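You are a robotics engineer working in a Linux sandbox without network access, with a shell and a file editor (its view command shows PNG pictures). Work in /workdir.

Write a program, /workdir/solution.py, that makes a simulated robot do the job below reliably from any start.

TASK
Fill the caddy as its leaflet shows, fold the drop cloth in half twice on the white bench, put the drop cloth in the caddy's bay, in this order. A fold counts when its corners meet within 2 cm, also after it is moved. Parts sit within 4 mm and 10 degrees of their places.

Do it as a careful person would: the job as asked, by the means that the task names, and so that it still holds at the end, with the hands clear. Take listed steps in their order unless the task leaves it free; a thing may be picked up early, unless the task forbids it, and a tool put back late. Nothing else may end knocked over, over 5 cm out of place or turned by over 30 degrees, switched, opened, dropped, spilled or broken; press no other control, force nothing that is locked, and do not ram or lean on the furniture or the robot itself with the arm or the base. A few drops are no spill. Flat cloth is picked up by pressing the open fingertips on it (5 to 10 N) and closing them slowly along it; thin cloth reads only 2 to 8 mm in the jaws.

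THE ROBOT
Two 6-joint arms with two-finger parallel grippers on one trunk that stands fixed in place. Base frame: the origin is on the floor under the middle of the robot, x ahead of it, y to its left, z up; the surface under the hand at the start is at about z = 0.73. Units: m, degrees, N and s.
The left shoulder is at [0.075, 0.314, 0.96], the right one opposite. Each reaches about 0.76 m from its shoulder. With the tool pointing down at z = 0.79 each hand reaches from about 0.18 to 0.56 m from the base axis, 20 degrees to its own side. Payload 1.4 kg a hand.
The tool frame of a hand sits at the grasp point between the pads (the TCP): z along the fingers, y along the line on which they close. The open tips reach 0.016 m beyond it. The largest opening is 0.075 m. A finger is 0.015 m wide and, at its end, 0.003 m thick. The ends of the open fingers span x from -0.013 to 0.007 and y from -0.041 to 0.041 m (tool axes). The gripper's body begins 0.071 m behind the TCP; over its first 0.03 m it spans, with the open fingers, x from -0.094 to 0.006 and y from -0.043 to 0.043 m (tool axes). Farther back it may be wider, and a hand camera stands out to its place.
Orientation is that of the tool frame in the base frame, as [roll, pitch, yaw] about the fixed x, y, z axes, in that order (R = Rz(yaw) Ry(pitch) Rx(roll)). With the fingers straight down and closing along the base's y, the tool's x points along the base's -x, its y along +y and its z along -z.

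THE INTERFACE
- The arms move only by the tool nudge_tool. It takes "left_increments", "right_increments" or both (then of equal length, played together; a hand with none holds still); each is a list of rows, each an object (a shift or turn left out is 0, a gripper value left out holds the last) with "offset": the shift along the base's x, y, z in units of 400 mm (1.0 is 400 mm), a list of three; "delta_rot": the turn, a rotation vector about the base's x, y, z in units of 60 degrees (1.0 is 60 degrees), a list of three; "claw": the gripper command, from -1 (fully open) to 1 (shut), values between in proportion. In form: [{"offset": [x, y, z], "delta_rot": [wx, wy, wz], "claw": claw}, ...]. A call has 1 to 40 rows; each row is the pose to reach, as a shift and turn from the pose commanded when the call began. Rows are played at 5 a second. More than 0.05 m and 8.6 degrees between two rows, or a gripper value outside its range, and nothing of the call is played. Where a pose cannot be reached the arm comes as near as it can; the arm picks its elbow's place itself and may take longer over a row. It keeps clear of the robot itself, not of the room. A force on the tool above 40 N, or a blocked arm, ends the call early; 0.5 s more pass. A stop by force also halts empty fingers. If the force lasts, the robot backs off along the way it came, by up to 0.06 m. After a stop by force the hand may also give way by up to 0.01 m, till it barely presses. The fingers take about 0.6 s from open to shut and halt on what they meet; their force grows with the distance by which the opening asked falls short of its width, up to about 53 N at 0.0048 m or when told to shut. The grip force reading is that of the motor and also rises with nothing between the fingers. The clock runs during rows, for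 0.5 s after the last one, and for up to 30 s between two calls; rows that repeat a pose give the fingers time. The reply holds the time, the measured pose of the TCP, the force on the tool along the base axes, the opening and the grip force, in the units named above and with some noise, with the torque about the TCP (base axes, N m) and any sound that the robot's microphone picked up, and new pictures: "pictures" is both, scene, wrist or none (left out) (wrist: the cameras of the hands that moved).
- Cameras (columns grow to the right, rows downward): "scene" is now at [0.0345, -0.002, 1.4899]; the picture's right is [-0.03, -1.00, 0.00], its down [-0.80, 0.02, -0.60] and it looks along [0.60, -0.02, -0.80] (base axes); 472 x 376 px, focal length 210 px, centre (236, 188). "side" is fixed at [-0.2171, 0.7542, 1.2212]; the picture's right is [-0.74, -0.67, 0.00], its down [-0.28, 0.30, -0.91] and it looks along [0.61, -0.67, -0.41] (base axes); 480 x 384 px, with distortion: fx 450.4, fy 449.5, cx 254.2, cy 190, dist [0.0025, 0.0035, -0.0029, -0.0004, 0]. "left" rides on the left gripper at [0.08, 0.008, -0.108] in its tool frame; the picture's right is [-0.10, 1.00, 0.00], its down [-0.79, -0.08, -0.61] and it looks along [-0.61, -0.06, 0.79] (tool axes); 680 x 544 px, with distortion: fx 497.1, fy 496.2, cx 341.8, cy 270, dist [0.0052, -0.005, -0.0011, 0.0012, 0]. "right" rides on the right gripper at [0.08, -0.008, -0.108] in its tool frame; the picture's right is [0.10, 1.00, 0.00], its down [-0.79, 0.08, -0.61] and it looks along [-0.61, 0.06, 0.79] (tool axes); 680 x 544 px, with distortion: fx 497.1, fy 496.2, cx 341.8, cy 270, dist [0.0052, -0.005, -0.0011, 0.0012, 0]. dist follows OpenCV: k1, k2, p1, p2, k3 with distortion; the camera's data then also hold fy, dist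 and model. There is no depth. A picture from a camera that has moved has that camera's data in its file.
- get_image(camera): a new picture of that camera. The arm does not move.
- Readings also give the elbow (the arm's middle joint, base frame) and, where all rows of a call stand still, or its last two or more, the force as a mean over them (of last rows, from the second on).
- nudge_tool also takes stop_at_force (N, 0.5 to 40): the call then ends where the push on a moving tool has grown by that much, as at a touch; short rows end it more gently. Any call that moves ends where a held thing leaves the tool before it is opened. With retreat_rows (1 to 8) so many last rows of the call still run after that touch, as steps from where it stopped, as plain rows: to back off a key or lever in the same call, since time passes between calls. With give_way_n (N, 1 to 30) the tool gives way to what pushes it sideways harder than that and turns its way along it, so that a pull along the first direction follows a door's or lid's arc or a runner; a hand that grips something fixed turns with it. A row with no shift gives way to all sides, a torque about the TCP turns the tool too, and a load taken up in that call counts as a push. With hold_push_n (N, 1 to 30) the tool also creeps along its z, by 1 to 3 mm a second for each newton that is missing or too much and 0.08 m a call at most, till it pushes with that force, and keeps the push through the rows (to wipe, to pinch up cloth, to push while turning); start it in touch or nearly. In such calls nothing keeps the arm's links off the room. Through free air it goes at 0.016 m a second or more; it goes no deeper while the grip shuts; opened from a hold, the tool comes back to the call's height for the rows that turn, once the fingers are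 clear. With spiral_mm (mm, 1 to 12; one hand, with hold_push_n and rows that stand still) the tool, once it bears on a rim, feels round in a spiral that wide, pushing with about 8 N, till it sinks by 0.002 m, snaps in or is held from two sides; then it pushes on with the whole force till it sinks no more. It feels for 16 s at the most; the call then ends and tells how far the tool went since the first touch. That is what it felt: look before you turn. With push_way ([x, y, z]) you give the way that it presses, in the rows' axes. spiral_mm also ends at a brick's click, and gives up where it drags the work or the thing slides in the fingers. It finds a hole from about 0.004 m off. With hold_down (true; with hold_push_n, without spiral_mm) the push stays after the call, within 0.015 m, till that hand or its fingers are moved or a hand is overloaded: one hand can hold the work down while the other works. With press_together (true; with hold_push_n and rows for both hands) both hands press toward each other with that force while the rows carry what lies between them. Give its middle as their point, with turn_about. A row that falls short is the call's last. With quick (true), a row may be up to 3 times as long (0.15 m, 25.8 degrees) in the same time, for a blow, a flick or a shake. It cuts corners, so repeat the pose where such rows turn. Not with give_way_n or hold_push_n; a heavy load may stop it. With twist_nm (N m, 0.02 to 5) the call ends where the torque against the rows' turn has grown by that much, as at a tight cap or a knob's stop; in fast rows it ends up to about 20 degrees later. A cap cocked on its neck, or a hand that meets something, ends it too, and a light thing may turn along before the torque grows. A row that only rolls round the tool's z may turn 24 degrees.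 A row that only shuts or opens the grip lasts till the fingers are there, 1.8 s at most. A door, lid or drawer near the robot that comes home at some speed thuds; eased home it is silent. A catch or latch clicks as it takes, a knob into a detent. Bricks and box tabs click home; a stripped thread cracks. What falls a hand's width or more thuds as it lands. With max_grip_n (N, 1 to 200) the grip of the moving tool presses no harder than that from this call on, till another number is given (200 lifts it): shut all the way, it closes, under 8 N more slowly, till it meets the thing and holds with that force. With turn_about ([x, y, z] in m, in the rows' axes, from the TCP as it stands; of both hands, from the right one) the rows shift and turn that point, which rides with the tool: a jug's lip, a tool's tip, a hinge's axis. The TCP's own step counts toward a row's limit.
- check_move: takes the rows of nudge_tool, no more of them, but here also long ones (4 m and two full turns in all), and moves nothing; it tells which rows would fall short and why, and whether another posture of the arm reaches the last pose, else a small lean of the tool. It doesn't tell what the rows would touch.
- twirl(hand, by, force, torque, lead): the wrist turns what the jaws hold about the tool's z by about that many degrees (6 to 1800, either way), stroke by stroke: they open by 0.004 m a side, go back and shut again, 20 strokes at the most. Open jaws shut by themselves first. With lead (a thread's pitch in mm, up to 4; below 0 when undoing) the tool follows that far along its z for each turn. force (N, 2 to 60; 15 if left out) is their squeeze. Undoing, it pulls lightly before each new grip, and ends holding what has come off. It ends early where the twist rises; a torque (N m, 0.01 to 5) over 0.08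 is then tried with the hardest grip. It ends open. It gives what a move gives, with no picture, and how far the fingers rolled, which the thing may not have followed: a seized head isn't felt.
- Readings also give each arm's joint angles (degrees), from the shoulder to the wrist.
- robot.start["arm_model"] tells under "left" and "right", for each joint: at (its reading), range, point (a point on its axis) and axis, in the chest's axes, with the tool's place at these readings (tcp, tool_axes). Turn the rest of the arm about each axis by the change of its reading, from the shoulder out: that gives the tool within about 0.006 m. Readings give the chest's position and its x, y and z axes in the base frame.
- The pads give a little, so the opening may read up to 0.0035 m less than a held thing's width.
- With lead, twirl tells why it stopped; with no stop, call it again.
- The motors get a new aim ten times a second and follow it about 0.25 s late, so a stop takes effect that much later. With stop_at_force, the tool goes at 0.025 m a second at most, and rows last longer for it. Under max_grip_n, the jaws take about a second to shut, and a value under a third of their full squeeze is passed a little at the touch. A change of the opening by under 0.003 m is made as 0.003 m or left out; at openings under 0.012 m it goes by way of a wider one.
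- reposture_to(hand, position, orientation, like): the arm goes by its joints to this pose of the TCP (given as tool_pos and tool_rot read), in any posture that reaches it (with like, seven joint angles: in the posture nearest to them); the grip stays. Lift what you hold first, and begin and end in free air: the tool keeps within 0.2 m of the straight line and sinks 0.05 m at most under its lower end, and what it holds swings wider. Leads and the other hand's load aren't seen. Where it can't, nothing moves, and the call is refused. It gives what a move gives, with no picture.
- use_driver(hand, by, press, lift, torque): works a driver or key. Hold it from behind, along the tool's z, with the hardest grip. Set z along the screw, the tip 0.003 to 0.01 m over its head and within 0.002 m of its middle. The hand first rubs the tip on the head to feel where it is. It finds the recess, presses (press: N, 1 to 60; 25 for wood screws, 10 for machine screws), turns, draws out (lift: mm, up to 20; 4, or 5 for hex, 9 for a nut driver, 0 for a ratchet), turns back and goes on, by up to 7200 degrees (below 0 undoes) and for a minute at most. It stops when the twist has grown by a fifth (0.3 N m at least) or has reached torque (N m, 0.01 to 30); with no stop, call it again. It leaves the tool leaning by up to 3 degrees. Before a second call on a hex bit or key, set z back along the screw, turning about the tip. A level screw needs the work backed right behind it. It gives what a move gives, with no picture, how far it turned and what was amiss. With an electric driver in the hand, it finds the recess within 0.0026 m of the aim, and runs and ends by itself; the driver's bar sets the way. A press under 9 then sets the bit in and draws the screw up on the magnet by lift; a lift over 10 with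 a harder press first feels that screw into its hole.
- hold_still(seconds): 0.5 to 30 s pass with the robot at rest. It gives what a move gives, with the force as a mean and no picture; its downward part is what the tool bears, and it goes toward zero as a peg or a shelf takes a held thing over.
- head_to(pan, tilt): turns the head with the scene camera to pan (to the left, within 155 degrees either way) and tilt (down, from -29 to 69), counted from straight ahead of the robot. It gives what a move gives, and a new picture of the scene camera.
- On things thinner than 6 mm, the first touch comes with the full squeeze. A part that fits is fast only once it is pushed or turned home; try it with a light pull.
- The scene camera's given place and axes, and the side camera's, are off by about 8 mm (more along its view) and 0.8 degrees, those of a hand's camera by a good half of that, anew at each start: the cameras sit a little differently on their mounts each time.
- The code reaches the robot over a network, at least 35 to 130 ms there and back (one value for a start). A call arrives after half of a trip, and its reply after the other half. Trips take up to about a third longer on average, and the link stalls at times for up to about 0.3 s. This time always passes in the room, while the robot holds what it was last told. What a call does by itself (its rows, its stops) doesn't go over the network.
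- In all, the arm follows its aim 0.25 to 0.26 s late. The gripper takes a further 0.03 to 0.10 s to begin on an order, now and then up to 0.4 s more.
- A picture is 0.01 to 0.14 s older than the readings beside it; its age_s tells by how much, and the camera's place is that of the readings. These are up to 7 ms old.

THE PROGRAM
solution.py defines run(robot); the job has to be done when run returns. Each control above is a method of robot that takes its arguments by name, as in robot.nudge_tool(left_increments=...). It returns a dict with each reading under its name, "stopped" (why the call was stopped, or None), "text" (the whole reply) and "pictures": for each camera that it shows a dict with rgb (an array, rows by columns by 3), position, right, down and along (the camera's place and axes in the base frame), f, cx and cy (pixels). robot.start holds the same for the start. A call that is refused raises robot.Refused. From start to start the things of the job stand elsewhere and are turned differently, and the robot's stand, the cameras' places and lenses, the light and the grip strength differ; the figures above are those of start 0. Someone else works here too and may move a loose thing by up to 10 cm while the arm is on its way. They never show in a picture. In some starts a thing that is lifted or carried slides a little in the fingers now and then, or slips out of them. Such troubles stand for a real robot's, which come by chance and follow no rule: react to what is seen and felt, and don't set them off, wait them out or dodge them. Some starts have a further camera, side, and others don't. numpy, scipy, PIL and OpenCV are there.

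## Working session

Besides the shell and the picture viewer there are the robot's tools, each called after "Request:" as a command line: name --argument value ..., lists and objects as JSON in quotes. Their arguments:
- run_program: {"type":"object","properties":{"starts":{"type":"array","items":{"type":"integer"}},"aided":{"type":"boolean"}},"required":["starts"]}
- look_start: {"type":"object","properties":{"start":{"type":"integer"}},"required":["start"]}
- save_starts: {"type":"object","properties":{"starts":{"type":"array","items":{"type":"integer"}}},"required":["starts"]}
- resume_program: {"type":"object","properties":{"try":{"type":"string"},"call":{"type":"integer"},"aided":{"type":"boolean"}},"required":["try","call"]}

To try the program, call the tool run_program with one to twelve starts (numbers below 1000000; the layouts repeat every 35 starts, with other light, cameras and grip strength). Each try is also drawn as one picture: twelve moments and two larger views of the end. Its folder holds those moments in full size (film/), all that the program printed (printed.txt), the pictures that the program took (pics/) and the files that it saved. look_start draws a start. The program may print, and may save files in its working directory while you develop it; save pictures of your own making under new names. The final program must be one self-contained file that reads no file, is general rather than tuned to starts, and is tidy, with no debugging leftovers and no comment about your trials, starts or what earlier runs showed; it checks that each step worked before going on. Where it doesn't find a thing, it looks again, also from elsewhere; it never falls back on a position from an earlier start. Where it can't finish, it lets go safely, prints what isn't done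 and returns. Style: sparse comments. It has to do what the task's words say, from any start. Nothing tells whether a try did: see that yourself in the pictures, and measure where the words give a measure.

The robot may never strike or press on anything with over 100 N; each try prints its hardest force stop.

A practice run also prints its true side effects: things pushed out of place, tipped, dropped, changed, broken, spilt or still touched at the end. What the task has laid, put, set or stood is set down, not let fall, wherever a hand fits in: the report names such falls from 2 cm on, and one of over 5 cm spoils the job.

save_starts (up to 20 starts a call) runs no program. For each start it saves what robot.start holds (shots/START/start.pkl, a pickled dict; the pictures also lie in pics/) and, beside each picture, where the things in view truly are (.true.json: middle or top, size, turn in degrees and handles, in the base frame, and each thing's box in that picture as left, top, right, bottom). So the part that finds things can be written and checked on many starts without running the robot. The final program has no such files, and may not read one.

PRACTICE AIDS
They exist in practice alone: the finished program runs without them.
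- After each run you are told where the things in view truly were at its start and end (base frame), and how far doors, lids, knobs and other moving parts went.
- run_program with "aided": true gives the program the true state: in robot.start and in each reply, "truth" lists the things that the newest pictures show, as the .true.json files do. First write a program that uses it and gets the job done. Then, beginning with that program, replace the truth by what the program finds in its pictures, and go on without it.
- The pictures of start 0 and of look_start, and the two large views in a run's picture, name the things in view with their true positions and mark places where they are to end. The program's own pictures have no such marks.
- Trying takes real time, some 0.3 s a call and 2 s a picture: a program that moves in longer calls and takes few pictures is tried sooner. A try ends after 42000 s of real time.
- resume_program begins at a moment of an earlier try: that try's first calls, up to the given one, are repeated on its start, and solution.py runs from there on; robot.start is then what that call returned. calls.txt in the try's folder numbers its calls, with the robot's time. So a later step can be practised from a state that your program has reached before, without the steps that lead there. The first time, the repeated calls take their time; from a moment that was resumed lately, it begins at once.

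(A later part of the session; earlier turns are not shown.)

```bash
cd /workdir && cat src/e_world.py src/f_hands.py
```

```text
# ----------------------------------------------------------- room to move

DEPTH = 0.018


class Part:
    """A paint pot (named by its colour) or a brush (numbered), maybe sunk in a hole."""

    def __init__(self, name, foot, axis=UP, sunk=0):
        self.name, self.foot, self.axis = name, np.array(foot, float), np.array(axis, float)
        self.is_pot, self.sunk = name in PAINTS, sunk
        self.radius, self.length = (0.015, 0.044) if self.is_pot else (0.007, 0.098)

    def __str__(self):
        return f'the {self.name} pot' if self.is_pot else f'brush {self.name + 1}'

    @property
    def upright(self):
        return self.axis[2] > 0.8

    @property
    def middle(self):
        return self.along(self.length / 2)

    def along(self, distance):
        return self.foot + np.multiply.outer(distance, self.axis)

    def moved(self, p, R):
        return Part(self.name, R @ self.foot + p, R @ self.axis, self.sunk)

    def seen_from(self, p, R):
        return Part(self.name, (self.foot - p) @ R, self.axis @ R, self.sunk)

    def reversed(self):
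        return Part(self.name, self.along(self.length), -self.axis)

    def levelled(self):
        """Exactly standing or lying, if it nearly is."""
        axis = unit(self.axis * ([0, 0, 1] if abs(self.axis[2]) > 0.99 else [1, 1, 0] if abs(self.axis[2]) < 0.1 else 1))
        return Part(self.name, self.middle - axis * self.length / 2, axis, self.sunk)

    def distance(self, points):
        return cylinder_distance(points - self.middle, self.axis, self.radius, self.length)

    def spheres(self):
        centres = self.along(np.linspace(self.radius, self.length - self.radius, int(self.length / self.radius)))
        return np.c_[centres, np.full(len(centres), 1.1 * self.radius)]


def outside(*excesses):
    return np.sqrt(sum(np.maximum(e, 0) ** 2 for e in excesses)) + np.minimum(reduce(np.maximum, excesses), 0)


def box_distance(points, low, high):
    return outside(*(np.maximum(a - x, x - b) for x, a, b in zip(np.moveaxis(points, -1, 0), low, high)))


def cylinder_distance(offsets, axis, radius, length):
    axial = offsets @ axis
    radial = np.sqrt(np.abs(np.einsum('...i,...i', offsets, offsets) - axial ** 2))
    return outside(radial - radius, np.abs(axial) - length / 2)


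@cache
def hand_spheres(width):
    """The hand as spheres (x, y, z, radius) in the tool frame."""
    spheres = [(80, 0, -108, 24), (45, 0, -125, 14), (-44, 0, -120, 34), (-44, 0, -165, 42)]
    spheres += [(x, y, -86, 17) for x in (-79, -55, -31, -8) for y in (-42, -14, 14, 42)]
    for z, front, thick in ((15, -5, 3), (8, -10, 4.5), (0, -17, 5.5), (-8, -24, 7), (-17, -32, 9), (-28, -42, 14),
                            (-40, -53, 19), (-52, -66, 24), (-64, -82, 24)):
        pad = [(x, 0) for x in np.linspace(front, 6.5, 2 + int(-front / 11))]
        back = [(6.5, thick), (front / 2, 0.7 * thick), (front, 0.3 * thick)]
        spheres += [(x, side * (500 * width + y), z, 0.5) for x, y in pad + back for side in (1, -1)]
    return np.array(spheres) / 1000


def placed(spheres, p, R):
    return spheres[:, :3] @ R.mT + p[..., None, :]


class World:
    """What is known about the bench."""

    def __init__(self, caddy, board, sheet, arms=()):
        self.arms = arms
        self.caddy, self.board, self.sheet = self.landmarks = caddy, board, sheet
        self.parts = {i: self.brush_at_home(i) for i in range(3)}
        self.done = set()

    def brush_at_home(self, i):
        return Part(i, self.board.world([0.052 * (i - 1), 0.105, Board.TOP]), sunk=DEPTH)

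    def seat(self, name):
        """The part as it is to sit in the caddy."""
        return Part(name, self.caddy.world([*Caddy.HOLES[name][:2], Caddy.FLOOR]), sunk=DEPTH)

    def regions(self, points):
        """Which points lie over the bench, the cloth, the board and the caddy."""
        sheet, board, caddy = (mark.local(points)[..., :2] for mark in (self.sheet, self.board, self.caddy))
        bench = (np.abs(points[..., 0] - self.sheet.place[0]) < 0.25) & (np.abs(points[..., 1] + 0.1) < 0.7)
        return bench, *((np.abs(at) < half).all(-1) for at, half in ((sheet, Sheet.HALF), (board, (0.075, 0.145)), (caddy, (0.105, 0.188))))

    def floor(self, points):
        bench, sheet, board, caddy = self.regions(points)
        block = caddy & (self.caddy.local(points)[..., 1] < -0.078)
        return BENCH + np.select([block, caddy, board, sheet, bench], [Caddy.TOP, Caddy.FLOOR, Board.TOP, 0.001, 0], np.nan)

    def albedo(self, points):
        """The colour of the ground as a multiple of the bench's."""
        bench, sheet, board, caddy = (region[..., None] for region in self.regions(points))
        bench = bench & (points[..., 1:2] < self.board.place[1] + 0.15)
        return np.select([caddy, board, sheet, bench], np.array(
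            [(0.8, 0.69, 0.53), (0.77, 0.63, 0.44), (1.22, 1.19, 1.11), (1, 1, 1)]), np.nan)

    def distance(self, points, skip=()):
        """From points to the nearest thing other than the bench top; exact up to some centimetres."""
        def near(centre, radius):
            return box_distance(centre, low, high) < radius + 0.07

        flat = points.reshape(-1, 3).T.copy()
        low, high = flat.min(1, initial=9), flat.max(1, initial=-9)
        sheet = self.sheet.local(points)
        gaps = [np.maximum(0.82 * (Sheet.HALF[0] + 0.02 + 0.7 * sheet[..., 2] - sheet[..., 0]), np.abs(sheet[..., 1] + 0.03) - 0.27)]
        if near(self.caddy.frame[0], 0.215):
            at = self.caddy.local(points)
            gaps += [np.maximum(box_distance(at, (-0.105, -0.078, -1), (0.105, 0.188, Caddy.RIM)),
                                -box_distance(at, (-0.1, -0.073, Caddy.FLOOR), (0.1, 0.183, 1))),
                     box_distance(at, (-0.105, -0.188, -1), (0.105, -0.078, Caddy.TOP))]
        if near(self.board.frame[0], 0.165):
            at = self.board.local(points)
            gaps += [box_distance(at, (-0.075, -0.145, -1), (0.075, 0.145, Board.TOP)),
                     box_distance(at, (-0.067, 0.09, -1), (0.067, 0.12, 0.03))]
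        gaps += [part.distance(points) for name, part in self.parts.items() if name not in skip and near(part.middle, 0.03)]
        return reduce(np.minimum, gaps)

    def clearance(self, spheres, p, R, skip=()):
        points = placed(spheres, p, R)
        return (np.minimum(self.distance(points, skip), points[..., 2] - BENCH + 0.004) - spheres[:, 3]).min(-1)


def arm_spheres(chain, width):
    """Centres and radii of spheres that cover an arm, for one or many postures."""
    p, R, (_, shoulder, elbow, knuckle, wrist, _), axes = chain
    knob = elbow + 0.06 * unit(np.cross(knuckle - elbow, axes[2]))
    links = [(a + t * (b - a), r) for a, b, r in ((shoulder, elbow, 0.04), (knob, knuckle, 0.035)) for t in (0.2, 0.4, 0.6, 0.8)]
    links += [(elbow, 0.055), (knob, 0.048), (knuckle, 0.045), (wrist, 0.04), (wrist + 0.06 * axes[4], 0.038)]
    hand = hand_spheres(width)
    hand = hand[(hand[:, 3] > 0.01) | (np.arange(len(hand)) % 7 == 0)]
    centres = np.concatenate([np.stack([centre for centre, _ in links], -2), placed(hand, p, R)], -2)
    return centres, np.r_[[r for _, r in links], hand[:, 3]]


def arms_gap(postures, width):
    """Room between the arms: the lesser of the true one and the one that the robot reckons with."""
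    gaps = []
    for true in (0, 1):
        (a, ra), (b, rb) = (arm_spheres(arm.chain(q) if true else forward(arm.base, q), width) for arm, q in postures.items())
        squares = (a * a).sum(-1)[..., None] + (b * b).sum(-1)[..., None, :] - 2 * a @ b.mT
        gaps.append((np.sqrt(np.abs(squares)) - ra[:, None] - rb).min((-1, -2)))
    return np.minimum(*gaps)


def trunk_clearance(arm, spheres, p, R):
    """Distance to the robot's own trunk: the lesser of the true one and the one that the robot reckons with."""
    points = np.array([placed(spheres, p, R) + 0.004 * EAST, placed(spheres, *forward(arm.base, arm.joints(p, R))[:2])])
    plate = box_distance(points, (-1, -0.405, 0.79), (0.167, 0.405, 0.86))
    shoulder = cylinder_distance(points - arm.base - 1.05 * UP, UP, 0.09, 0.4)
    return (np.minimum(plate, shoulder) - spheres[:, 3]).min((0, -1)) - arm.shyness


class Worker(Body):
    """Moves about the bench and looks at it."""

    def __init__(self, robot):
        super().__init__(robot)
        self.world = None

    def picture(self, arm):
        """What the arm's camera shows now."""
        pictures = self.reply.get('pictures') or {}
        if arm.name not in pictures:
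            pictures = self.robot.get_image(camera=arm.name)['pictures']
        return View(pictures[arm.name], arm).hide_gripper()

    def parking(self, arm):
        out = radians(72) * arm.side
        return at_height(arm.base + 0.33 * level(out), 0.98), hand_frame(out, 0.1)

    def route(self, arm, pose, load=None, start=None):
        """The lowest joint path to the pose that keeps clear of everything."""
        spheres = hand_spheres(max(arm.opening, arm.width))
        spheres = spheres if load is None else np.vstack([spheres, load.spheres()])
        skip = () if load is None else (load.name,)
        start = arm.q if start is None else start
        ends = arm.pose(start), pose
        best = -1, None
        for z in np.arange(min(ends[0][0][2], pose[0][2]), 1.02, 0.025):
            over = [arm.raised(p, R, z) for p, R in ends]
            try:
                rise = arm.line(over[:1], start)
                across = arm.arc(over[1], rise[-1])
                path = np.vstack([rise, across, arm.line([pose], across[-1])])
            except Trouble:
                continue
            p, R = arm.pose(path)
            wanted = np.minimum(0.02, 0.25 * np.minimum(norm(p - p[0], axis=1), norm(p - p[-1], axis=1)))
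            margins = self.world.clearance(spheres, p, R, skip) - wanted, 4 * (trunk_clearance(arm, spheres, p, R) - 0.4 * wanted)
            margin = min(m.min() - min(0, m[0], m[-1]) for m in margins)
            best = max(best, (margin, path), key=lambda option: option[0])
            if margin >= -0.001:
                break
        if best[0] < -0.015:
            raise Trouble(f'no free way for the {arm.name} hand')
        return best[1]

    def travel(self, goals, load=None, speed=1.0, **options):
        paths = {arm: self.route(arm, pose, load) for arm, pose in goals.items()}
        for idle in set(self.arms) - set(goals):
            if arms_gap({**paths, idle: idle.q}, OPEN).min() < 0.06:
                self.move({idle: self.route(idle, self.parking(idle))})
        self.move(paths, speed, **options)
        for arm, (p, _) in goals.items():
            if norm(arm.pose()[0] - p) > 0.03:
                arm.shyness += 0.008
                raise Blocked(f'the {arm.name} hand was stopped on its way')

    def park(self, *arms):
        away = {arm: self.parking(arm) for arm in arms if norm(arm.pose()[0] - self.parking(arm)[0]) > 0.05}
        if away:
            self.travel(away)

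    def viewpoint(self, arm, target, distance, swing, pitch, lowest=0.9, row=130):
        """The usable pose nearest to one that shows target in that row, swing degrees off the arm's direction."""
        swings, pitches, distances = (a.ravel() for a in np.meshgrid(
            np.arange(-60, 61, 15), np.arange(-25, 46, 10), np.arange(-0.09, 0.16, 0.03)))
        R = hand_frame(bearing(target - arm.base) + radians(swing + swings), radians(pitches))
        ray = R @ arm.eye[1] @ unit(np.array([0, (row - 270) / 497, 1]))
        p = target - ray * (distance + distances)[:, None] - R @ arm.eye[0]
        cost = np.abs(swings) / 30 + np.abs(pitches - pitch) / 20 + np.abs(distances) / 0.05
        cost += 100 * ((arm.slack(p, R) < 0.08) | (p[:, 2] < lowest) | (trunk_clearance(arm, hand_spheres(OPEN), p, R) < 0.02))
        cost += 100 * (self.world.clearance(hand_spheres(OPEN), p, R) < 0.03) + 100 * (np.abs(bearing(p - arm.base)) > 1.6)
        best = cost.argmin()
        return (p[best], R[best]) if cost[best] < 100 else None

    def overview(self):
        """Rough places of caddy, board and cloth from the head camera."""
        self.move({arm: arm.arc(self.parking(arm)) for arm in self.arms}, openings={arm: OPEN for arm in self.arms})
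        for pan, tilt in ((0, 56), (-12, 50), (12, 62)):
            view = View(self.call('head_to', pan=pan, tilt=tilt)['pictures']['scene'])
            found = [find_landmark(Caddy([0.47, -0.35, 0]), view, radians(np.arange(0, 360, 6))),
                     find_landmark(Board([0.42, 0.28, 0]), view, radians(np.arange(-180, 0, 6))),
                     find_landmark(Sheet([0.45, 0.05, 0]), view, radians(np.arange(-24, 25, 4)))]
            if min(share for _, share in found) > 0.35:
                return World(*(mark for mark, _ in found), self.arms)
        raise Trouble('caddy, board and cloth were not all found')

    def look_down(self):
        """Pictures of the landmarks from high up and from many sides, with the postures."""
        world = self.world
        holes, board, sheet = world.caddy.world([0, -0.12, 0.02]), world.board.frame[0], world.sheet
        wishes = {self.left: [(board + [-0.06, 0, 0], 0.42, 0, -15), (board + [-0.14, 0.02, 0], 0.36, 10, -25),
                              (board + [0.03, 0.03, 0], 0.36, 50, -5), (board + [0.17, 0.02, 0], 0.36, 0, -15),
                              (board + [0.13, 0, 0], 0.32, -50, 5), (board + [0.1, -0.03, 0], 0.3, 30, 25),
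                              (sheet.world([0.08, 0.05, 0]), 0.34, 0, 25), (sheet.world([-0.13, 0.12, 0]), 0.33, -30, 5)],
                  self.right: [(holes, 0.36, 0, -5), (holes, 0.26, -45, 5), (holes, 0.22, 0, 35), (holes, 0.24, 45, 15),
                               (sheet.world([-0.1, -0.08, 0]), 0.33, 20, 5), (sheet.world([0.1, -0.08, 0]), 0.32, -20, 25),
                               (holes, 0.2, 15, -15), (world.caddy.frame[0], 0.36, -15, 15)]}
        shots = {arm: [] for arm in self.arms}
        for pair in zip(*wishes.values()):
            goals = {arm: self.viewpoint(arm, *wish) or self.parking(arm) for arm, wish in zip(wishes, pair)}
            if goals[self.left][0][1] - goals[self.right][0][1] < 0.25:
                goals[self.right] = self.parking(self.right)
            self.move({arm: arm.arc(pose) for arm, pose in goals.items()}, rest=1, pictures='wrist')
            for arm in goals:
                shots[arm].append((self.reply['pictures'][arm.name], arm.q))
        return shots

    def look_across(self):
        """Low pictures from where each arm reaches over to the other's side."""
        world, views = self.world, []
        for arm, mark in ((self.right, world.board), (self.left, world.caddy)):
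            for x, y, pitch, swing in ((0.3, 0.02, 0.4, 0.4), (0.35, 0.08, 0.6, 0)):
                p = np.array([x, 0.5 * world.sheet.place[1] - 0.02 - y * arm.side, 0.875])
                heading = bearing(p - arm.base)
                heading += np.clip(wrap(bearing(mark.frame[0] - p) - heading), -swing, swing)
                with suppress(Trouble):
                    self.travel({arm: (p, hand_frame(heading, pitch))}, rest=1, pictures='wrist')
                    views.append(self.picture(arm))
        return views

    def refine(self, sightings, views):
        """Adjust all to these sightings, and then to ever closer ones in the views."""
        world = self.world
        for scale in (20, 6, 2):
            adjust(sightings, self.arms, world.landmarks, scale)
        for reach in (5, 3, 2):
            sightings = [s for view in views for s in sight(view, world.landmarks, reach)]
            adjust(sightings, self.arms, world.landmarks, reach / 4)
        world.parts = {i: world.brush_at_home(i) for i in range(3)}
        return sightings

    def survey(self):
        """Calibrate both arms on the landmarks. Gives the pictures taken."""
        world, views, sightings = self.world, [], []
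        for (arm, shots), mark in zip(self.look_down().items(), (world.board, world.caddy)):
            if not calibrate_eye(arm, [picture for picture, _ in shots]):
                raise Trouble(f'the {arm.name} camera does not show its fingers')
            own = [View(picture, arm, q).hide_gripper() for picture, q in shots]
            if calibrate_arm(arm, own, mark) < 150:
                raise Trouble(f'the {arm.name} camera does not show its landmark')
            sheet = sweep(world.sheet, own, 0.04, 0.004, radians(np.arange(-4, 5)), 4)[0][1]
            sightings += [s for view in own for s in sight(view, [mark])]
            sightings += [(view, world.sheet, *rest) for view in own for _, _, *rest in sight(view, [sheet], 5)]
            views += own
        sightings = self.refine(sightings, views)
        low = [view for view in self.look_across() if lock_on(view, world.landmarks, 35)]
        log('low views', len(low))  #D
        self.refine(sightings + [s for view in low for s in sight(view, world.landmarks)], views + low)
        return views
```

```bash
cd /workdir && cat src/g_parts.py src/h_grasp.py
```

```text
# ---------------------------------------------------- seeing pots and brushes

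def ramp(x, low, high):
    return np.clip((x - low) / (high - low), 0, 1)


def blur(image, sigma):
    if sigma < 3:
        return cv2.GaussianBlur(image, (0, 0), sigma)
    size = (int(2.45 * sigma) | 1,) * 2
    return cv2.blur(cv2.blur(image, size), size)


class Profile:
    """A turned shape, in millimetres and degrees.

    Rings are (height, radius, slope of the face below, slope of the face above); stops are (height, radius, tint).
    """

    def __init__(self, rings, stops):
        rows = [(s, r, a, below, above, 0) for s, r, below, above in rings
                for a in (range(-60, 61, 20) if below == above else range(10, 360, 20))]
        rows += [(s, r, 0, 0, 0, side) for s, r, _ in stops for side in (1, -1)]
        patches = [(s, r, a, 0, tint) for s, r, tint in stops for a in (-40, 0, 40)]
        for (s, r, _, _), face, (_, _, tint) in ((rings[0], -90, stops[0]), (rings[-1], 90, stops[-1])):
            patches += [(s, 0.8 * r, a, face, tint) for a in range(0, 360, 30)]
        self.tints = np.array([patch[4] for patch in patches])
        self.patches = np.transpose([patch[:4] for patch in patches] * np.array([0.001, 0.001, pi / 180, pi / 180]))
        self.rows = np.transpose(rows * np.array([0.001, 0.001, pi / 180, pi / 180, pi / 180, 1]))

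    @staticmethod
    def surface(feet, axes, eye, s, r, angles, slopes, sides=0):
        """Points at angles from the side that faces the eye, their radial directions, and how squarely they are seen."""
        feet, axes = feet[:, None], axes[:, None]
        height = ((eye - feet) * axes).sum(-1)
        across = eye - feet - height[..., None] * axes
        distance = norm(across, axis=-1)
        angles = angles + sides * np.arccos(np.minimum(r / np.maximum(distance, 1e-6), 1))
        radial = cos(angles)[..., None] * unit(across) + sin(angles)[..., None] * np.cross(axes, unit(across))
        facing = np.max([cos(slope) * (distance * cos(angles) - r) + sin(slope) * (height - s) for slope in slopes], 0)
        facing = np.where(sides != 0, distance - r, facing) / np.hypot(distance, height - s)
        return feet + s[:, None] * axes + r[:, None] * radial, radial, facing

    def contour(self, feet, axes, eye):
        """Contour points and tangents for many placings, and which of them face the eye."""
        s, r, angles, below, above, sides = self.rows
        points, radial, facing = self.surface(feet, axes, eye, s, r, angles, (below, above), sides)
        return points, np.where(sides[:, None] != 0, axes[:, None], np.cross(axes[:, None], radial)), facing > 0.1

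    def skin(self, feet, axes, eye):
        """Points on the side and on both ends, and which of them face the eye."""
        s, r, angles, slopes = self.patches
        points, _, facing = self.surface(feet, axes, eye, s, r, angles, [slopes])
        return points, facing > 0.25


POT = Profile([(0, 13.5, -90, -45), (1.5, 15, -45, 0), (12, 15, 0, 0), (28, 15, 0, 0), (31.1, 15, 0, 0), (33, 14.7, 0, 0),
               (42.8, 14.7, 0, 45), (44, 13.9, 45, 90)],
              [(4, 15, 'paint'), (9, 15, 'paint'), (13.5, 15, 'label'), (15, 15, 'label'), (20, 15, 'label'), (25, 15, 'label'),
               (29.7, 15, 'paint'), (36, 14.7, 'paint'), (40, 14.7, 'paint')])
BRUSH = Profile([(0, 5, -90, -45), (1.45, 6.45, -45, 0), (62.1, 6.8, 0, 0), (80.35, 6.8, 0, 0), (98, 7.3, 0, 90)],
                [(s, 6.45, 'wood') for s in range(4, 62, 6)] + [(s, 6.8, 'label') for s in (66, 71, 76)] + [(86, 6.6, 'tuft'), (93, 7.05, 'tuft')])


class Tints:
    """A picture as maps of how much each pixel looks like each paint, and of edge directions."""

    def __init__(self, view, world):
        self.view, self.maps, self.lenience = view, {}, 0
        uv = grid(340, 12)[:, :2] + view.centre
        colours, seen = view.sample(uv)
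        ratios = (colours / world.albedo(view.on_plane(uv, BENCH)))[seen]
        known = np.isfinite(ratios[:, 0])
        white = np.median(ratios[known] if known.sum() > 30 else colours[seen], 0).astype(np.float32)
        self.logs = np.log(view.image / white + 0.04)
        self.scale = 0.001 * view.focal[0] / norm(view.on_plane([view.centre[0], 150], BENCH + 0.03) - view.p)
        self.scale = max(self.scale, 1.2)
        smooth = blur(self.logs, 0.5 * self.scale)
        gx, gy = (self.scale * cv2.Sobel(smooth, -1, *order, scale=1 / 8) for order in ((1, 0), (0, 1)))
        tensor = blur(np.stack([gx * gx - gy * gy, 2 * gx * gy, gx * gx + gy * gy], -1).mean(2), 0.5 * self.scale)
        crest = cv2.dilate(tensor[..., 2], cv2.getStructuringElement(cv2.MORPH_ELLIPSE, (int(3 * self.scale) | 1,) * 2))
        self.ridges = tensor * ((view.hidden == 0) / (np.sqrt(tensor[..., 2] * crest) + 0.018 ** 2))[..., None]

    def without(self, parts):
        picture = copy(self)
        picture.view = self.view.without(parts)
        return picture

    def __getitem__(self, tint):
        if tint not in self.maps:
            r, g, b = np.moveaxis(blur(self.logs, 0.5 * self.scale), -1, 0)
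            redness, warmth, light = r - g, (r + g) / 2 - b, (r + g + b) / 3
            neutral = ramp(np.abs(redness + 0.02) + np.abs(warmth), 0.3, 0.15)
            self.maps |= {'red': ramp(redness - 0.4 * warmth, 0.2, 0.45), 'green': ramp(0.2 * np.minimum(warmth, 0) * 3 - redness, 0.12, 0.3),
                         'blue': ramp(warmth - 0.25 * ramp(light, -0.8, -1.6), -0.35, -0.6),
                         'yellow': ramp(warmth - 1.5 * np.abs(redness), 0.35, 0.65),
                         'black': np.maximum(neutral * ramp(light, -0.2, -0.7), ramp(light, -1.5, -2) * ramp(np.abs(redness) + np.abs(warmth), 0.6, 0.4)),
                         'white': neutral * ramp(light, -1.0, -0.6),
                         'label': ramp(np.abs(redness) + np.abs(warmth), 0.6, 0.3) * ramp(light, -1.3, -0.9),
                         'wood': ramp(warmth, 0.15, 0.3) * ramp(warmth, 0.8, 0.6) * ramp(redness, 0, 0.08),
                         'tuft': ramp(warmth, 0.08, 0.2) * ramp(warmth, 0.6, 0.45)}
        return self.maps[tint]

    def promise(self, name, middles):
        """A quick guess of where a part may be, and where that can be seen."""
        a, b, strength = np.moveaxis(blur(self.ridges, 10 * self.scale), -1, 0)
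        tint = blur(self[name if name in PAINTS else 'wood'], 6 * self.scale)
        return self.view.sample(self.view.project(middles)[:, None], tint * (strength - 0.7 * np.hypot(a, b)))

    def score(self, name, feet, axes, sunk):
        """How well each placing of a part fits edges and tints, and the share of it that is in view."""
        view, profile = self.view, POT if name in PAINTS else BRUSH
        points, tangents, facing = profile.contour(feet, axes, view.p)
        uv = view.project(points)
        x, y = np.moveaxis(unit(view.project(points + 1e-4 * tangents) - uv), -1, 0)
        ridges, seen = view.sample(uv, self.ridges)
        facing &= profile.rows[0] >= sunk
        seen &= facing
        edges = (((y * y - x * x) * ridges[..., 0] - 2 * x * y * ridges[..., 1]) * seen).sum(1) / (seen.sum(1) + 3)
        points, shown = profile.skin(feet, axes, view.p)
        uv, tints = view.project(points), []
        for tint in dict.fromkeys(profile.tints):
            chosen = profile.tints == tint
            values, visible = view.sample(uv[:, chosen], self[name if tint == 'paint' else tint])
            visible &= shown[:, chosen] & (profile.patches[0, chosen] >= sunk)
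            tints.append(((values * visible).sum(1) + 0.5) / (visible.sum(1) + 1))
        self.debug = edges, tints  #D
        return edges * np.maximum(tints[0], self.lenience) * (0.7 + 0.3 * np.mean(tints[1:], 0)), seen.sum(1) / facing.sum(1)


def joint_score(pictures, name, feet, axes, sunk=0):
    total, weight = np.zeros(len(feet)), np.full(len(feet), 0.15)
    for picture in pictures:
        inside = (np.abs(picture.view.project(feet) - [340, 210]) < [390, 260]).all(1)
        if inside.any():
            scores, shares = picture.score(name, feet[inside], axes[inside], sunk)
            total[inside] += scores * shares ** 2
            weight[inside] += shares ** 2
    return total / weight


def fit_part(part, views, reaches, spread, frame=np.eye(3)):
    """Move the part till its contour fits the pictures. The spread of turn and shift is along the frame's axes."""
    state, profile = np.zeros(6), POT if part.is_pot else BRUSH
    for reach in reaches:
        residuals, jacobians, visible = [], [], 0
        for view in views:
            points, tangents, facing = (a[0] for a in profile.contour(part.foot[None], part.axis[None], view.p))
            pixel = norm(part.middle - view.p) / view.focal[0]
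            facing = facing & (profile.rows[0] >= part.sunk)
            pixels, normal, found, seen = view.match(Edges(points, tangents, 0), max(np.round(reach / pixel), 1.5))
            found, visible = found & facing, visible + (seen & facing).sum()
            residual, gradient = view.misfit(points[found], pixels[found], normal[found])
            residuals.append(residual * pixel)
            jacobians.append(twist_jacobian(points[found] @ frame, gradient @ frame, part.middle @ frame) * pixel)
        residual, jacobian, step = np.concatenate(residuals), np.vstack(jacobians), np.zeros(6)
        for _ in range(3):
            step += robust_step(residual + jacobian @ step, jacobian, reach / 4, state + step, np.array(spread))
        state += step
        R = turn(frame @ step[:3])
        part = part.moved(part.middle - R @ part.middle + frame @ step[3:], R)
    part.quality = np.exp(-((residual + jacobian @ step) / 0.0005) ** 2).sum() / (visible + 5)
    return part


def find_part(name, pictures, world, centre, reach):
    """The places round centre where the part seems to stand or lie, best first."""
    model = Part(name, centre)
    spots = at_height(centre, 0) + grid(reach, 0.003)
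    spots[:, 2] = world.floor(spots)
    spots = spots[np.isfinite(spots[:, 2])]
    if not len(spots):
        return []
    directions = level(radians(np.arange(0, 180 if model.is_pot else 360, 12 if model.is_pot else 6)))
    found, many = [], 900 if name in ('red', 'yellow', 'green', 'blue') else 3000
    for axes, rise, count in ((UP[None], model.length / 2, many), (directions, model.radius, many // 6)):
        values, seen = np.transpose([p.promise(name, spots + rise * UP) for p in pictures], (1, 0, 2, 3))[..., 0]
        middles = spots[np.argsort(-(values * seen).sum(0) / (seen.sum(0) + 0.3))[:count]] + rise * UP
        scores = np.array([joint_score(pictures, name, middles - axis * model.length / 2, np.tile(axis, (len(middles), 1)))
                           for axis in axes])
        best, axes = scores.max(0), axes[scores.argmax(0)]
        for _ in range(3):
            i = best.argmax()
            if best[i] > 0.1:
                found.append(settle(Part(name, middles[i] - axes[i] * model.length / 2, axes[i]), pictures))
            best[norm(middles - middles[i], axis=1) < 0.015] = 0
    return sorted(found, key=lambda part: -part.score)


def find_near(part, pictures):
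    """The part within two centimetres of where it should be, at any height."""
    frame = frame_along(unit(part.middle - pictures[0].view.p), pictures[0].view.R[:, 0])
    shifts = np.vstack([grid(0.02, 0.002) + depth * UP for depth in np.arange(-2, 3) * 0.006]) @ frame.T
    scores = joint_score(pictures, part.name, part.foot + shifts, np.tile(part.axis, (len(shifts), 1)), part.sunk)
    best = shifts[np.argsort(-scores * (1 - 8 * norm(shifts, axis=1)))[:2]]
    return max((settle(part.moved(shift, np.eye(3)), pictures) for shift in best), key=lambda fit: fit.score)


def rated(part, pictures):
    part.score = joint_score(pictures, part.name, part.foot[None], part.axis[None], part.sunk)[0] * np.sqrt(part.quality)
    return part


def settle(part, pictures):
    """Refine a rough placing, either way round."""
    views = [picture.view for picture in pictures]
    spread = [0.025, 0.025, 0.2, 0.004, 0.004, 0.002]
    fits = [rated(fit_part(guess, views, (0.003, 0.002, 0.0012, 0.0008, 0.0006), spread), pictures)
            for guess in [part, part.reversed()][:1 if part.sunk else 2]]
    fits.sort(key=lambda fit: -fit.score * (0.6 if fit.axis[2] < -0.8 else 1))
    fits[0].rival = fits[-1].score  #D
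    return fits[0]


def find_held(held, picture):
    """The part in the tool frame, after whatever it has slid or turned in the fingers."""
    view, picture.lenience = picture.view, 0.6 if held.is_pot else 1
    p, R = view.tool()

    def refined(guess):
        fit = fit_part(guess, [view], (0.0012, 0.0008, 0.0006, 0.0005), [0.02, 0.06, 0.02, 0.002, 0.001, 0.002], R)
        return rated(fit, [picture])

    guess = held.moved(p, R)
    across = unit(np.cross(R[:, 1], guess.middle - view.p))
    shifts = grid(0.012, 0.001)[:, :2]
    shifts = shifts[np.abs(wrap(shifts[:, 1] * 500 * pi)) < 1] @ [across, np.cross(across, R[:, 1])]
    axes = np.repeat(about(R[:, 1], radians(np.arange(-27, 28, 3))) @ guess.axis, len(shifts), 0)
    feet = guess.middle + np.resize(shifts, axes.shape) - axes * held.length / 2
    scores = joint_score([picture], held.name, feet, axes, held.sunk)
    same = refined(guess)
    moved = max((refined(Part(held.name, feet[i], axes[i], held.sunk)) for i in np.argsort(-scores)[:3]), key=lambda fit: fit.score)
    turned = refined(moved.reversed())
    log('   held scores', [round(float(f.score), 2) for f in (same, moved, turned)])  #D
    best = max((1.1 * same.score, 0, same), (moved.score, 1, moved), (0.8 * turned.score * (not held.sunk), 2, turned))[2]
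    return best.seen_from(p, R), best.score


def find_seat(name, view, world, held):
    """Where the picture shows the part's seat, or None. Corrects the caddy's place."""
    caddy = world.caddy
    masked = view.without([held.moved(*view.tool()), *(world.parts[other] for other in world.done)])
    across = frame_along(unit(world.seat(name).foot - view.p), view.R[:, 0])
    for reach in (0.006, 0.024, 0):
        guess = caddy if reach else sweep(caddy, [masked], 0.12, 0.004, radians(np.arange(-30, 31, 3)), 8)[0][1]
        holes, shifts = guess.holes().moved(*guess.frame), grid(reach or 0.01, 0.002) @ across.T
        camera, edges = copy(masked), Edges.join([holes, guess.rims(guess.local(view.p)).moved(*guess.frame)])
        camera.p = view.p - shifts[masked.support(Edges.join([holes, guess.edges(view)]), shifts, 5).argmax()]
        for reaches in ((12, 8, 5), (5, 3, 2)):
            fitting, visible = fit_camera(camera, edges, reaches, 0.008, 0.005)
        if fitting > 0.5 * visible + 10:
            R = view.R @ camera.R.T
            seat = Part(name, guess.world([*Caddy.HOLES[name][:2], Caddy.FLOOR]), sunk=DEPTH).moved(view.p - R @ camera.p, R)
            caddy.place = guess.place + [0, 0, turn_of(R)[2]]
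            caddy.place[:2] += (seat.foot - world.seat(name).foot)[:2]
            world.parts.update({other: world.seat(other) for other in world.done})
            return seat
    return None


# -------------------------------------------------------------------- grasps

SPINS = radians(np.arange(0, 360, 10))


def grips(part):
    """Ways to hold the part, each as the part in the tool frame."""
    ways = []
    for pitch in np.arange(-60, 61, 5) if part.upright else np.arange(-180, 180, 7.5):
        axis = hand_frame(0, radians(pitch)).T @ UP
        spots = ((0.036, 0.002), (0.039, 0.006)) if part.is_pot else ((0.064, 0.002), (0.072, 0.004), (0.054, 0.003))
        if not part.upright:
            spots = ((0.022, 0.003), (0.022, 0.009), (0.034, 0.006)) if part.is_pot else ((0.05, 0.009), (0.066, 0.009))
        ways += [Part(part.name, depth * UP - height * axis, axis) for height, depth in spots]
    return ways


def pitch_of(held):
    return np.arctan2(-held.axis[0], -held.axis[2])


def holding(held, target, spins, lift=0):
    """Tool poses that put the held part on the target, or above it, turned about its axis."""
    side = NORTH if abs(target.axis[2]) > 0.7 else UP
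    R = frame_along(target.axis, side) @ about(UP, spins) @ frame_along(held.axis, NORTH).T
    return target.foot - R @ held.foot + lift * UP, R


def stand_off(p, R):
    """From where the open hand looks at a part and goes to grasp it."""
    return p + R @ [0.01, 0, -0.055], R


def lifted(p, R, sunk):
    """Where the hand takes a part first: straight out of a hole, and out from under the trunk."""
    return p + (0.022 + sunk) * UP + (not sunk) * 0.045 * np.maximum(-R[..., :1, 2], 0) * EAST, R


def comfort(world, arm, helds, target, gap):
    """For each grip and spin how well the arm can work at the target; negative if it cannot."""
    p, R = (np.array(a) for a in zip(*(holding(held, target, SPINS) for held in helds)))
    away = stand_off(p, R)[0]
    stations = np.array([p, lifted(p, R, target.sunk)[0], away, (p + away) / 2])
    q = arm.joints(stations, R)
    stretch = 1 / np.maximum(sin(np.minimum(q[..., 2].min(0) + 1.33, pi / 2)), 0.1)
    room = np.minimum(0.1 * (margins(q).min((0, -1)) - 0.04), 0.012)
    room[(R[..., 2, 2] > -0.45) | (np.abs(bearing(p - arm.base)) > 1.9) | (stretch > 2.6)] = -1
    spheres, astray = hand_spheres(2 * (target.radius + gap)), ramp(-arm.side * target.foot[1], 0.1, 0.35)
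    for at in stations:
        ok = room > 0
        room[ok] = np.minimum(room[ok], world.clearance(spheres, at[ok], R[ok], (target.name,)) - 0.002 - 0.008 * astray)
    for at in [*stations, *(at + rise * UP for at in stations[1:3] for rise in (0.04, 0.08))]:
        ok = room > 0
        room[ok] = np.minimum(room[ok], trunk_clearance(arm, spheres, at[ok], R[ok]) - 0.004)
    askew = np.abs(wrap(bearing(np.cross(R[..., 1], UP)) - bearing(p - arm.base)))
    worth = room + 0.032 - 0.006 * (1 + R[..., 2, 2]) - 0.002 * askew - 0.008 * stretch - 0.016 * astray
    return np.where(room > 0, np.maximum(worth, 0.001), -1)


def resting_places(world, part, wish, count, axis=UP):
    """Free and flat places near the wished one, off the cloth if that can be."""
    spots = at_height(wish, 0) + grid(0.26, 0.0125)
    around = world.floor(spots[:, None] + (part.radius + 0.015 if axis[2] else part.length / 2 + 0.01) * level(np.arange(8) * pi / 4))
    spots[:, 2] = around[:, 0]
    free = world.distance(spots + 0.055 * UP, (part.name,))
    _, cloth, _, caddy = world.regions(spots)
    usable = (np.ptp(around, axis=1) < 0.0005) & (np.abs(world.sheet.local(spots)[:, 0] + 0.035) < 0.135) & ~caddy & (free > 0.035)
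    cost = norm((spots - wish)[:, :2], axis=1) - 2 * np.minimum(free, 0.055) + cloth * (0.15 if part.is_pot else 0.3)
    cost[~usable] = np.inf
    for _ in range(count):
        if cost.min() < np.inf:
            spot = spots[cost.argmin()]
            cost[norm(spots - spot, axis=1) < 0.04] = np.inf
            yield Part(part.name, spot if axis[2] else spot + part.radius * UP - axis * part.length / 2, axis)


class Move(NamedTuple):
    worth: float
    arm: Arm
    held: Part
    target: Part
    spin: float


def move_to(world, arm, ways, target):
    """The best way to put a part on the target, or None; ways holds grips and how good each is to take."""
    puts = comfort(world, arm, [held for held, _ in ways], target, 0.004 if target.sunk else 0.007) if ways else ()
    moves = [Move((value + put.max() + 2 * min(value, put.max())) / 4 - 0.005 * ramp(pitch_of(held), 0.4, 0.1),
                  arm, held, target, SPINS[put.argmax()]) for (held, value), put in zip(ways, puts) if put.max() > 0]
    return max(moves, key=lambda move: move.worth, default=None)


def best_move(world, part, picks, stages=range(4)):
    """Where a part had best go next: its seat, between the arms, upright near one arm, or lying another way."""
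    places = {1: lambda arm: resting_places(world, part, np.array([0.33, 0, 0]), 14),
              2: lambda arm: resting_places(world, part, arm.base + 0.3 * level(-0.6 * arm.side), 6),
              3: lambda arm: (place for way in (0, 0.8, -0.8, 1.6, 2.4) for place in resting_places(
                  world, part, arm.base + 0.35 * level(-0.7 * arm.side), 3, level(way * arm.side)))}
    options = []
    for stage in stages:
        for arm, ways in picks.items():
            if not stage:
                low, high = (0.15, 0.9) if len(ways) > 1 else (-0.3, 1)
                move = move_to(world, arm, [way for way in ways if low < pitch_of(way[0]) < high], world.seat(part.name))
                options += [move._replace(worth=move.worth - 0.012 * (arm.side > 0))] if move else []
                continue
            for target in places[stage](arm) if ways else ():
                if norm(target.middle - part.middle) > 0.04 or target.axis @ part.axis < 0.8 or len(ways) == 1:
                    move = move_to(world, arm, ways, target)
                    then = move and (move if stage == 2 else plan_move(world, target, range(stage)))
                    if then:
                        options.append(move._replace(worth=min(move.worth, then.worth) - 0.006))
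                        if move.worth > 0.024:
                            break
        best = max(options, key=lambda move: move.worth, default=None)
        if best and (stage or best.worth > 0.026):
            break
    return best


def plan_move(world, part, stages=range(4)):
    helds = grips(part)
    picks = {arm: [way for way in zip(helds, comfort(world, arm, helds, part, 0.006).max(1)) if way[1] > 0] for arm in world.arms}
    return best_move(world, part, picks, stages)
```

```bash
cd /workdir && cat src/i_fill.py src/p_cloth.py
```

```text
# --------------------------------------------------------- filling the caddy

SURE = 0.16
LIFT = np.eye(6)[1]
PROBES = np.array([(0, 0), (0, 0), (0, 0), (-1, 0), (1, 0), (0, 1), (0, -1), (-2, 0), (2, 0)]) * 0.0013


class Filler(Worker):
    """Brings pots and brushes to the caddy."""

    def glance(self, arm):
        return Tints(self.picture(arm), self.world)

    def notice(self, name, pictures, centre, reach, least=SURE):
        """Look for the part round centre and remember where it is."""
        parts = self.world.parts
        found = [settle(parts[name], pictures)] if name in parts else []
        if not found or found[0].score < 1.5 * SURE:
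            found += find_part(name, pictures, self.world, centre, reach)
        found = [part for part in found if all(other.distance(part.middle) > 0 for other in parts.values() if other.name != name)]
        best = max(found, key=lambda part: part.score, default=None)
        log('   notice', name, best and f'{best.middle} {best.axis.round(2)} {best.score:.2f} {best.rival:.2f}')  #D
        if best is None or best.score < least:
            return False
        parts[name] = best.levelled()
        return True

    def search(self, name):
        """Look for a part from above, first where it was last seen and then all over the bench."""
        world = self.world
        x = world.sheet.place[0]
        last = world.parts[name].middle if name in world.parts else np.array([x - 0.2, world.board.place[1], BENCH])
        spots = [np.array([x + dx, y, BENCH]) for dx in (-0.19, 0, 0.15) for y in (-0.55, -0.35, -0.15, 0.05, 0.25, 0.45)]
        for spot in [last] + sorted(spots, key=lambda spot: norm(spot - last)):
            arm = self.left if spot[1] > 0 else self.right
            pose = self.viewpoint(arm, spot, 0.32, 0, 0, lowest=0.88)
            if pose:
                self.travel({arm: pose}, openings={arm: OPEN}, rest=1, pictures='wrist')
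                if self.notice(name, [self.glance(arm)], spot, 0.2):
                    return
        raise Trouble(f'{Part(name, last)} was not found')

    def roomy_opening(self, part, p, R):
        """The widest opening with which the fingers get to and from a grasp."""
        points = np.linspace(p, stand_off(p, R)[0], 4)
        for gap in (0.011, 0.009, 0.007, 0.005):
            if self.world.clearance(hand_spheres(2 * (part.radius + gap)), points, R, (part.name,)).min() > 0.004:
                break
        return 2 * (part.radius + gap)

    def take(self, arm, held):
        """Pick the part up. Gives how it lies in the hand, or None if it has to be planned anew."""
        world, name = self.world, held.name
        part = world.parts[name]
        spin = SPINS[comfort(world, arm, [held], part, 0.006).argmax()]
        p, R = holding(held, part, spin)
        self.travel({arm: stand_off(p, R)}, openings={arm: self.roomy_opening(part, p, R)}, rest=1, pictures='wrist')
        note(self, 'hover', arm)  #D
        if not self.notice(name, [self.glance(arm)], part.middle, 0.12):
            self.search(name)
            return None
        seen = world.parts[name]
        if norm(seen.middle - part.middle) > 0.012 or seen.axis @ part.axis < 0.97:
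            return None
        p, R = holding(held, seen, spin)
        arrived = self.move({arm: arm.line([((p + stand_off(p, R)[0]) / 2, R), (p, R)])}, 0.3)
        if arrived and norm(arm.pose()[0] - p) > 0.003:
            arrived = self.reach({arm: (p, R)}, 0.003, 2, 0.2)
        log('   grasp miss', (1000 * (p - arm.pose()[0]) @ R).round(1), arrived)  #D
        if not arrived and norm(arm.pose()[0] - p) > 0.005:
            arm.shyness += 0.008
            self.move({arm: arm.line([stand_off(p, R)])}, 0.3)
            return None
        self.grip({arm: 0}, max_grip_n=28 if part.is_pot else 36)
        note(self, 'gripped', arm)  #D
        p, R = arm.pose()
        if abs(arm.width - 2 * part.radius + 0.0015) > 0.004:
            self.let_go(arm, seen)
            return None
        guess = seen.seen_from(p, R)
        guess.foot[1] = guess.axis[1] = guess.sunk = 0
        self.move({arm: arm.line([lifted(p, R, part.sunk)])}, 0.25, rest=1, pictures='wrist')
        note(self, 'lifted', arm)  #D
        return self.inspect(arm, guess)[0]

    def inspect(self, arm, held):
        """How the part lies in the hand now, and the picture that shows it."""
        if arm.width < 1.4 * held.radius:
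            raise Dropped
        picture = self.glance(arm)
        seen, score = find_held(held, picture)
        log('   held', (1000 * seen.foot).round(1), '%.1f' % np.degrees(pitch_of(seen)), 'moved', (1000 * (seen.foot - held.foot)).round(1), '%.2f' % score)  #D
        return seen if score > 0.12 else held, picture.view

    def let_go(self, arm, part):
        self.ease(arm)
        p, R = arm.pose()
        self.grip({arm: self.roomy_opening(part, p, R)}, 3)
        log('   opening moved', (1000 * (arm.pose()[0] - p)).round(1))  #D
        self.move({arm: arm.line([stand_off(p, R)])}, 0.3, rest=1, pictures='wrist')
        note(self, 'left', arm)  #D

    def poise(self, arm, held, p, R, height):
        """Go to where the shoulder alone would lower the hand by that height to the pose."""
        q = arm.joints(p, R)
        lever = norm((p + R @ held.foot - arm.base - arm.shift)[:2]) - SHOULDER[0]
        return self.move({arm: arm.line([arm.pose(q - LIFT * height / lever)])}, 0.25, rest=1, pictures='wrist')

    def set_down(self, arm, held, target, spin):
        self.travel({arm: holding(held, target, spin, 0.025)}, held, rest=1, pictures='wrist')
        note(self, 'above', arm)  #D
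        held = self.inspect(arm, held)[0]
        p, R = holding(held, target, spin)
        self.poise(arm, held, p, R, 0.011)
        for _ in range(4):
            before = arm.q[1]
            step = max(arm.pose()[0][2] - p[2], 0) / -arm.jacobian(target.foot)[2, 1] + 0.015
            self.inch(arm, step * LIFT, free=False)
            log('   down', (1000 * (arm.pose()[0] - p)).round(1), 'short %.2f' % np.degrees(before + step - arm.q[1]), np.degrees(held.moved(*arm.pose()).axis[:2]).round(1))  #D
            if before + step - arm.q[1] > 0.008:
                break
        self.world.parts[held.name] = target
        self.let_go(arm, target)
        self.notice(held.name, [self.glance(arm)], target.middle, 0.1)

    def enter(self, arm, held, seat, spin):
        """Bring the part's foot into its hole: the wrist aims, the shoulder lowers. Gives the grip and seat, or None."""
        bias, misses, aimings = np.zeros(3), 0, 0
        self.poise(arm, held, *holding(held, seat, spin, DEPTH), 0.007)
        while misses < len(PROBES):
            held, view = self.inspect(arm, held)
            seat = find_seat(held.name, view, self.world, held) or seat
            part = held.moved(*arm.pose())
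            ahead = unit((part.foot - view.p) * [1, 1, 0])
            wanted = seat.along(DEPTH - 0.0007) + PROBES[misses] @ [ahead, np.cross(UP, ahead)]
            J, steps = arm.jacobian(part.foot), np.zeros(6)
            steps[[1, 3, 4]] = np.linalg.solve(J[:, [1, 3, 4]], wanted - part.foot - bias)
            tilt = norm(np.cross(held.moved(*arm.pose(arm.q + steps)).axis, UP))
            height, lever = -steps[1] * J[2, 1], -J[2, 1]
            errors = np.abs(steps) * norm(J, axis=0) * (1 - LIFT)
            log('   aim h %.1f' % (1000 * height), 'wrist', (1000 * steps * norm(J, axis=0))[3:5].round(1), 'tilt %.1f' % np.degrees(tilt), 'lag', np.degrees(arm.lag[[1, 3, 4]]).round(2).tolist())  #D
            aimings += 1
            if aimings > 9:
                misses, aimings = misses + 1, 0
            elif height < 0.0015:
                self.inch(arm, (height - 0.006) / lever * LIFT, free=False, pictures='wrist')
            elif tilt > 0.045 + 0.005 * aimings:
                self.poise(arm, held, *holding(held, seat, spin, DEPTH), 0.007)
            elif errors.max() > 0.0006 + 0.0001 * aimings or height > 0.014:
                steps[1] = (height > 0.012) * (height - 0.007) / lever
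                self.inch(arm, steps * (errors > 0.0005) + steps * LIFT, pictures='wrist')
            else:
                self.inch(arm, (steps[1] + 0.016 + 0.001 / lever) * LIFT, free=False, pictures='wrist')
                view = self.picture(arm)
                seat = find_seat(held.name, view, self.world, held) or seat
                foot = held.moved(*arm.pose()).foot
                off = foot + bias - seat.along(DEPTH)
                log('TRY', held.name, misses, aimings, 'r %.2f' % lever, 'aimed', (1000 * steps * norm(J, axis=0))[3:5].round(1), 'at', (1000 * np.array([off @ ahead, off @ np.cross(UP, ahead), off[2]])).round(1), 'IN' if off[2] < -0.0022 else 'OUT', 'lag2 %.2f' % np.degrees(arm.aim[1] - arm.q[1] - arm.lag[1].sum()))  #D
                if off[2] < -0.0022 and self.push_home(arm, held, seat, spin):
                    return held, seat
                if abs(off[2]) < 0.004:
                    bias -= 0.6 * (foot - view.p) * (off[2] + 0.0005) / (foot - view.p)[2]
                misses, aimings = misses + 1, 0
                self.inch(arm, (min(off[2], 0) - 0.006) / lever * LIFT, free=False, pictures='wrist')
        return None

    def push_home(self, arm, held, seat, spin):
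        """Lower the part to the bottom of its hole; False if it sticks, and then it is drawn out again."""
        p, R = holding(held, seat, spin)
        for lift, least in ((0.008, 0.014), (-0.003, 0.009), (-0.007, 0.009)):
            self.move({arm: arm.line([(p + lift * UP, R)])}, 0.15, free=False)
            left = held.moved(*arm.pose()).foot[2] - seat.foot[2]
            log('   push', '%.1f' % (1000 * left), (1000 * (arm.pose()[0] - p)).round(1))  #D
            if left < 0.003:
                break
            if left > least + 0.002:
                self.move({arm: arm.line([(p + (DEPTH + 0.004) * UP, R)])}, 0.2, free=False)
                return False
        return True

    def insert(self, arm, held, spin):
        """Seat the part. Gives how it lies in the hand if that has to be planned anew."""
        world, name = self.world, held.name
        planned = world.seat(name)
        self.travel({arm: holding(held, planned, spin, DEPTH + 0.03)}, held, rest=1, pictures='wrist')
        note(self, 'over', arm)  #D
        seen, view = self.inspect(arm, held)
        seat = find_seat(name, view, world, seen)
        log('   seat', seat and (1000 * (seat.foot - planned.foot)).round(1))  #D
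        if seat is None:
            self.refind_caddy()
        if seat is None or norm(seat.foot - planned.foot) > 0.02 or seen.axis @ held.axis < 0.98:
            return seen
        result = self.enter(arm, seen, seat, spin)
        if result is None:
            raise Trouble(f'{held} does not go into its hole')
        seat = world.parts[name] = result[1]
        self.let_go(arm, seat)
        if self.notice(name, [self.glance(arm)], seat.middle, 0.1, 0.1):
            part = world.parts[name]
            log('SEATED', name, (1000 * (part.middle - seat.middle)).round(1), part.axis, 't %.0f' % self.reply['time'])  #D
            if norm(part.middle - seat.middle) < 0.006 and part.axis[2] > 0.99:
                world.done.add(name)
        return None

    def refind_caddy(self):
        view = View(self.call('head_to', pan=-35, tilt=55)['pictures']['scene'])
        caddy, share = find_landmark(self.world.caddy, view, radians(np.arange(-42, 43, 6)))
        if share > 0.3:
            self.world.caddy.place = caddy.place
            self.world.parts.update({name: self.world.seat(name) for name in self.world.done})

    def deliver(self, arm, held, target):
        """Put the held part on the target, or else on the next best one; at worst back where it was."""
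        world = self.world
        source = world.parts[held.name]
        for _ in range(4):
            move = move_to(world, arm, [(held, 1)], world.seat(held.name) if target.sunk else target)
            move = move or best_move(world, source, {arm: [(held, 1)]})
            if move is None or not move.target.sunk:
                break
            held = self.insert(arm, held, move.spin)
            if held is None:
                return
        if move is None or move.target.sunk:
            move = best_move(world, source, {arm: [(held, 1)]}, (1, 2, 3))
        if move is None:
            raise Trouble(f'there is no place for {held}')
        self.set_down(arm, held, move.target, move.spin)

    def advance(self, name):
        """Bring the part one move nearer to its seat. False if no hand gets at it."""
        world = self.world
        if name not in world.parts:
            self.search(name)
        move = plan_move(world, world.parts[name])
        if move is None:
            log('NOPLAN', name)  #D
            return False
        log('MOVE', name, move.arm.name, 'pitch %.0f' % np.degrees(pitch_of(move.held)), 'worth %.3f' % move.worth, move.target.foot, 't %.0f' % self.reply['time'])  #D
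        try:
            held = self.take(move.arm, move.held)
            if held:
                self.deliver(move.arm, held, move.target)
        except Dropped:
            log('DROPPED', name)  #D
            world.parts[name] = Part(name, at_height(move.arm.pose()[0], BENCH))
            self.search(name)
        return True

    def fill(self, views):
        world = self.world
        pictures = [Tints(view, world) for view in views if view.arm is self.left]
        for name in sorted(PAINTS, key='white'.__eq__):
            self.notice(name, pictures, world.board.frame[0], 0.28, 0.11)
        for group in (list(PAINTS), [0, 1, 2]):
            for name in group * 3:
                for _ in range(7):
                    if name in world.done or not self.advance(name):
                        break
            missing = [str(Part(name, UP)) for name in group if name not in world.done]
            if missing:
                raise Trouble(f'not in the caddy: {", ".join(missing)}')


# ------------------------------------------------------------------- cloth

def attitude(heading, lean, towards=None):
    """A hand's heading, and the level vector by which its fingers lean."""
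    return np.r_[heading, lean * level(heading if towards is None else towards)[:2]]


def attitude_of(R):
    lean = np.arccos(-R[2, 2]) * unit(R[:2, 2])
    return np.r_[bearing(-turn([-lean[1], lean[0], 0]) @ R[:, 0]), lean]


def tip_pose(tips, attitudes):
    """Tool poses whose fingertips rest on these points."""
    heading, x, y = np.moveaxis(attitudes, -1, 0)
    R = turn(np.stack([y, -x, 0 * x], -1)) @ hand_frame(heading, 0)
    return tips - R @ [0.001, 0, 0.0145] + UP * 0.0055 * np.abs(R[..., 2, :1]), R


def fit_attitudes(world, tips, wishes, weights, width, rolls=None):
    """Hand attitudes along the ways of the fingertips, as near to the wishes as reach and room allow.

    With rolls, the closing lines keep these slopes. Gives the poses and the worst shortfall in metres.
    """
    arms, wish = list(tips), np.array(list(wishes.values()))
    spheres = hand_spheres(width)
    spheres = spheres[spheres[:, 2] < -0.01]

    def shortfalls(attitudes):
        poses = {arm: tip_pose(tips[arm], a) for arm, a in zip(arms, attitudes)}
        postures = {arm: arm.joints(*pose) for arm, pose in poses.items()}
        lacks = [0.025 - arms_gap(postures, width)] if len(arms) > 1 else []
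        for arm, (p, R) in poses.items():
            lacks += [*(0.1 * (0.16 - margins(postures[arm]))).T, 0.016 - trunk_clearance(arm, p, R, width),
                      0.018 - world.clearance(spheres, p, R)]
        return np.maximum(lacks, 0), poses

    def residuals(x):
        attitudes = wish + (x - 10).reshape(wish.shape)
        lacks, poses = shortfalls(attitudes)
        slopes = [30 * (poses[arm][1][:, 2, 1] - roll) for arm, roll in (rolls or {}).items()]
        bends = 2 * np.diff(attitudes - wish, axis=1, prepend=(attitudes - wish)[:, :1])
        return np.vstack([150 * lacks, *slopes, *((attitudes - wish) * weights).mT, *bends.mT]).T.ravel()

    x = np.full(wish.size, 10.0)
    count = wish.shape[1]
    near = np.eye(count) + np.eye(count, k=-1)
    pattern = np.tile(np.kron(near, np.ones((len(residuals(x)) // count, 3))), len(arms))
    x = least_squares(residuals, x, jac_sparsity=pattern, bounds=(8.9, 11.1), diff_step=1e-3, max_nfev=40, ftol=1e-3).x
    lacks, poses = shortfalls(wish + (x - 10).reshape(wish.shape))
    return poses, lacks.max()
```

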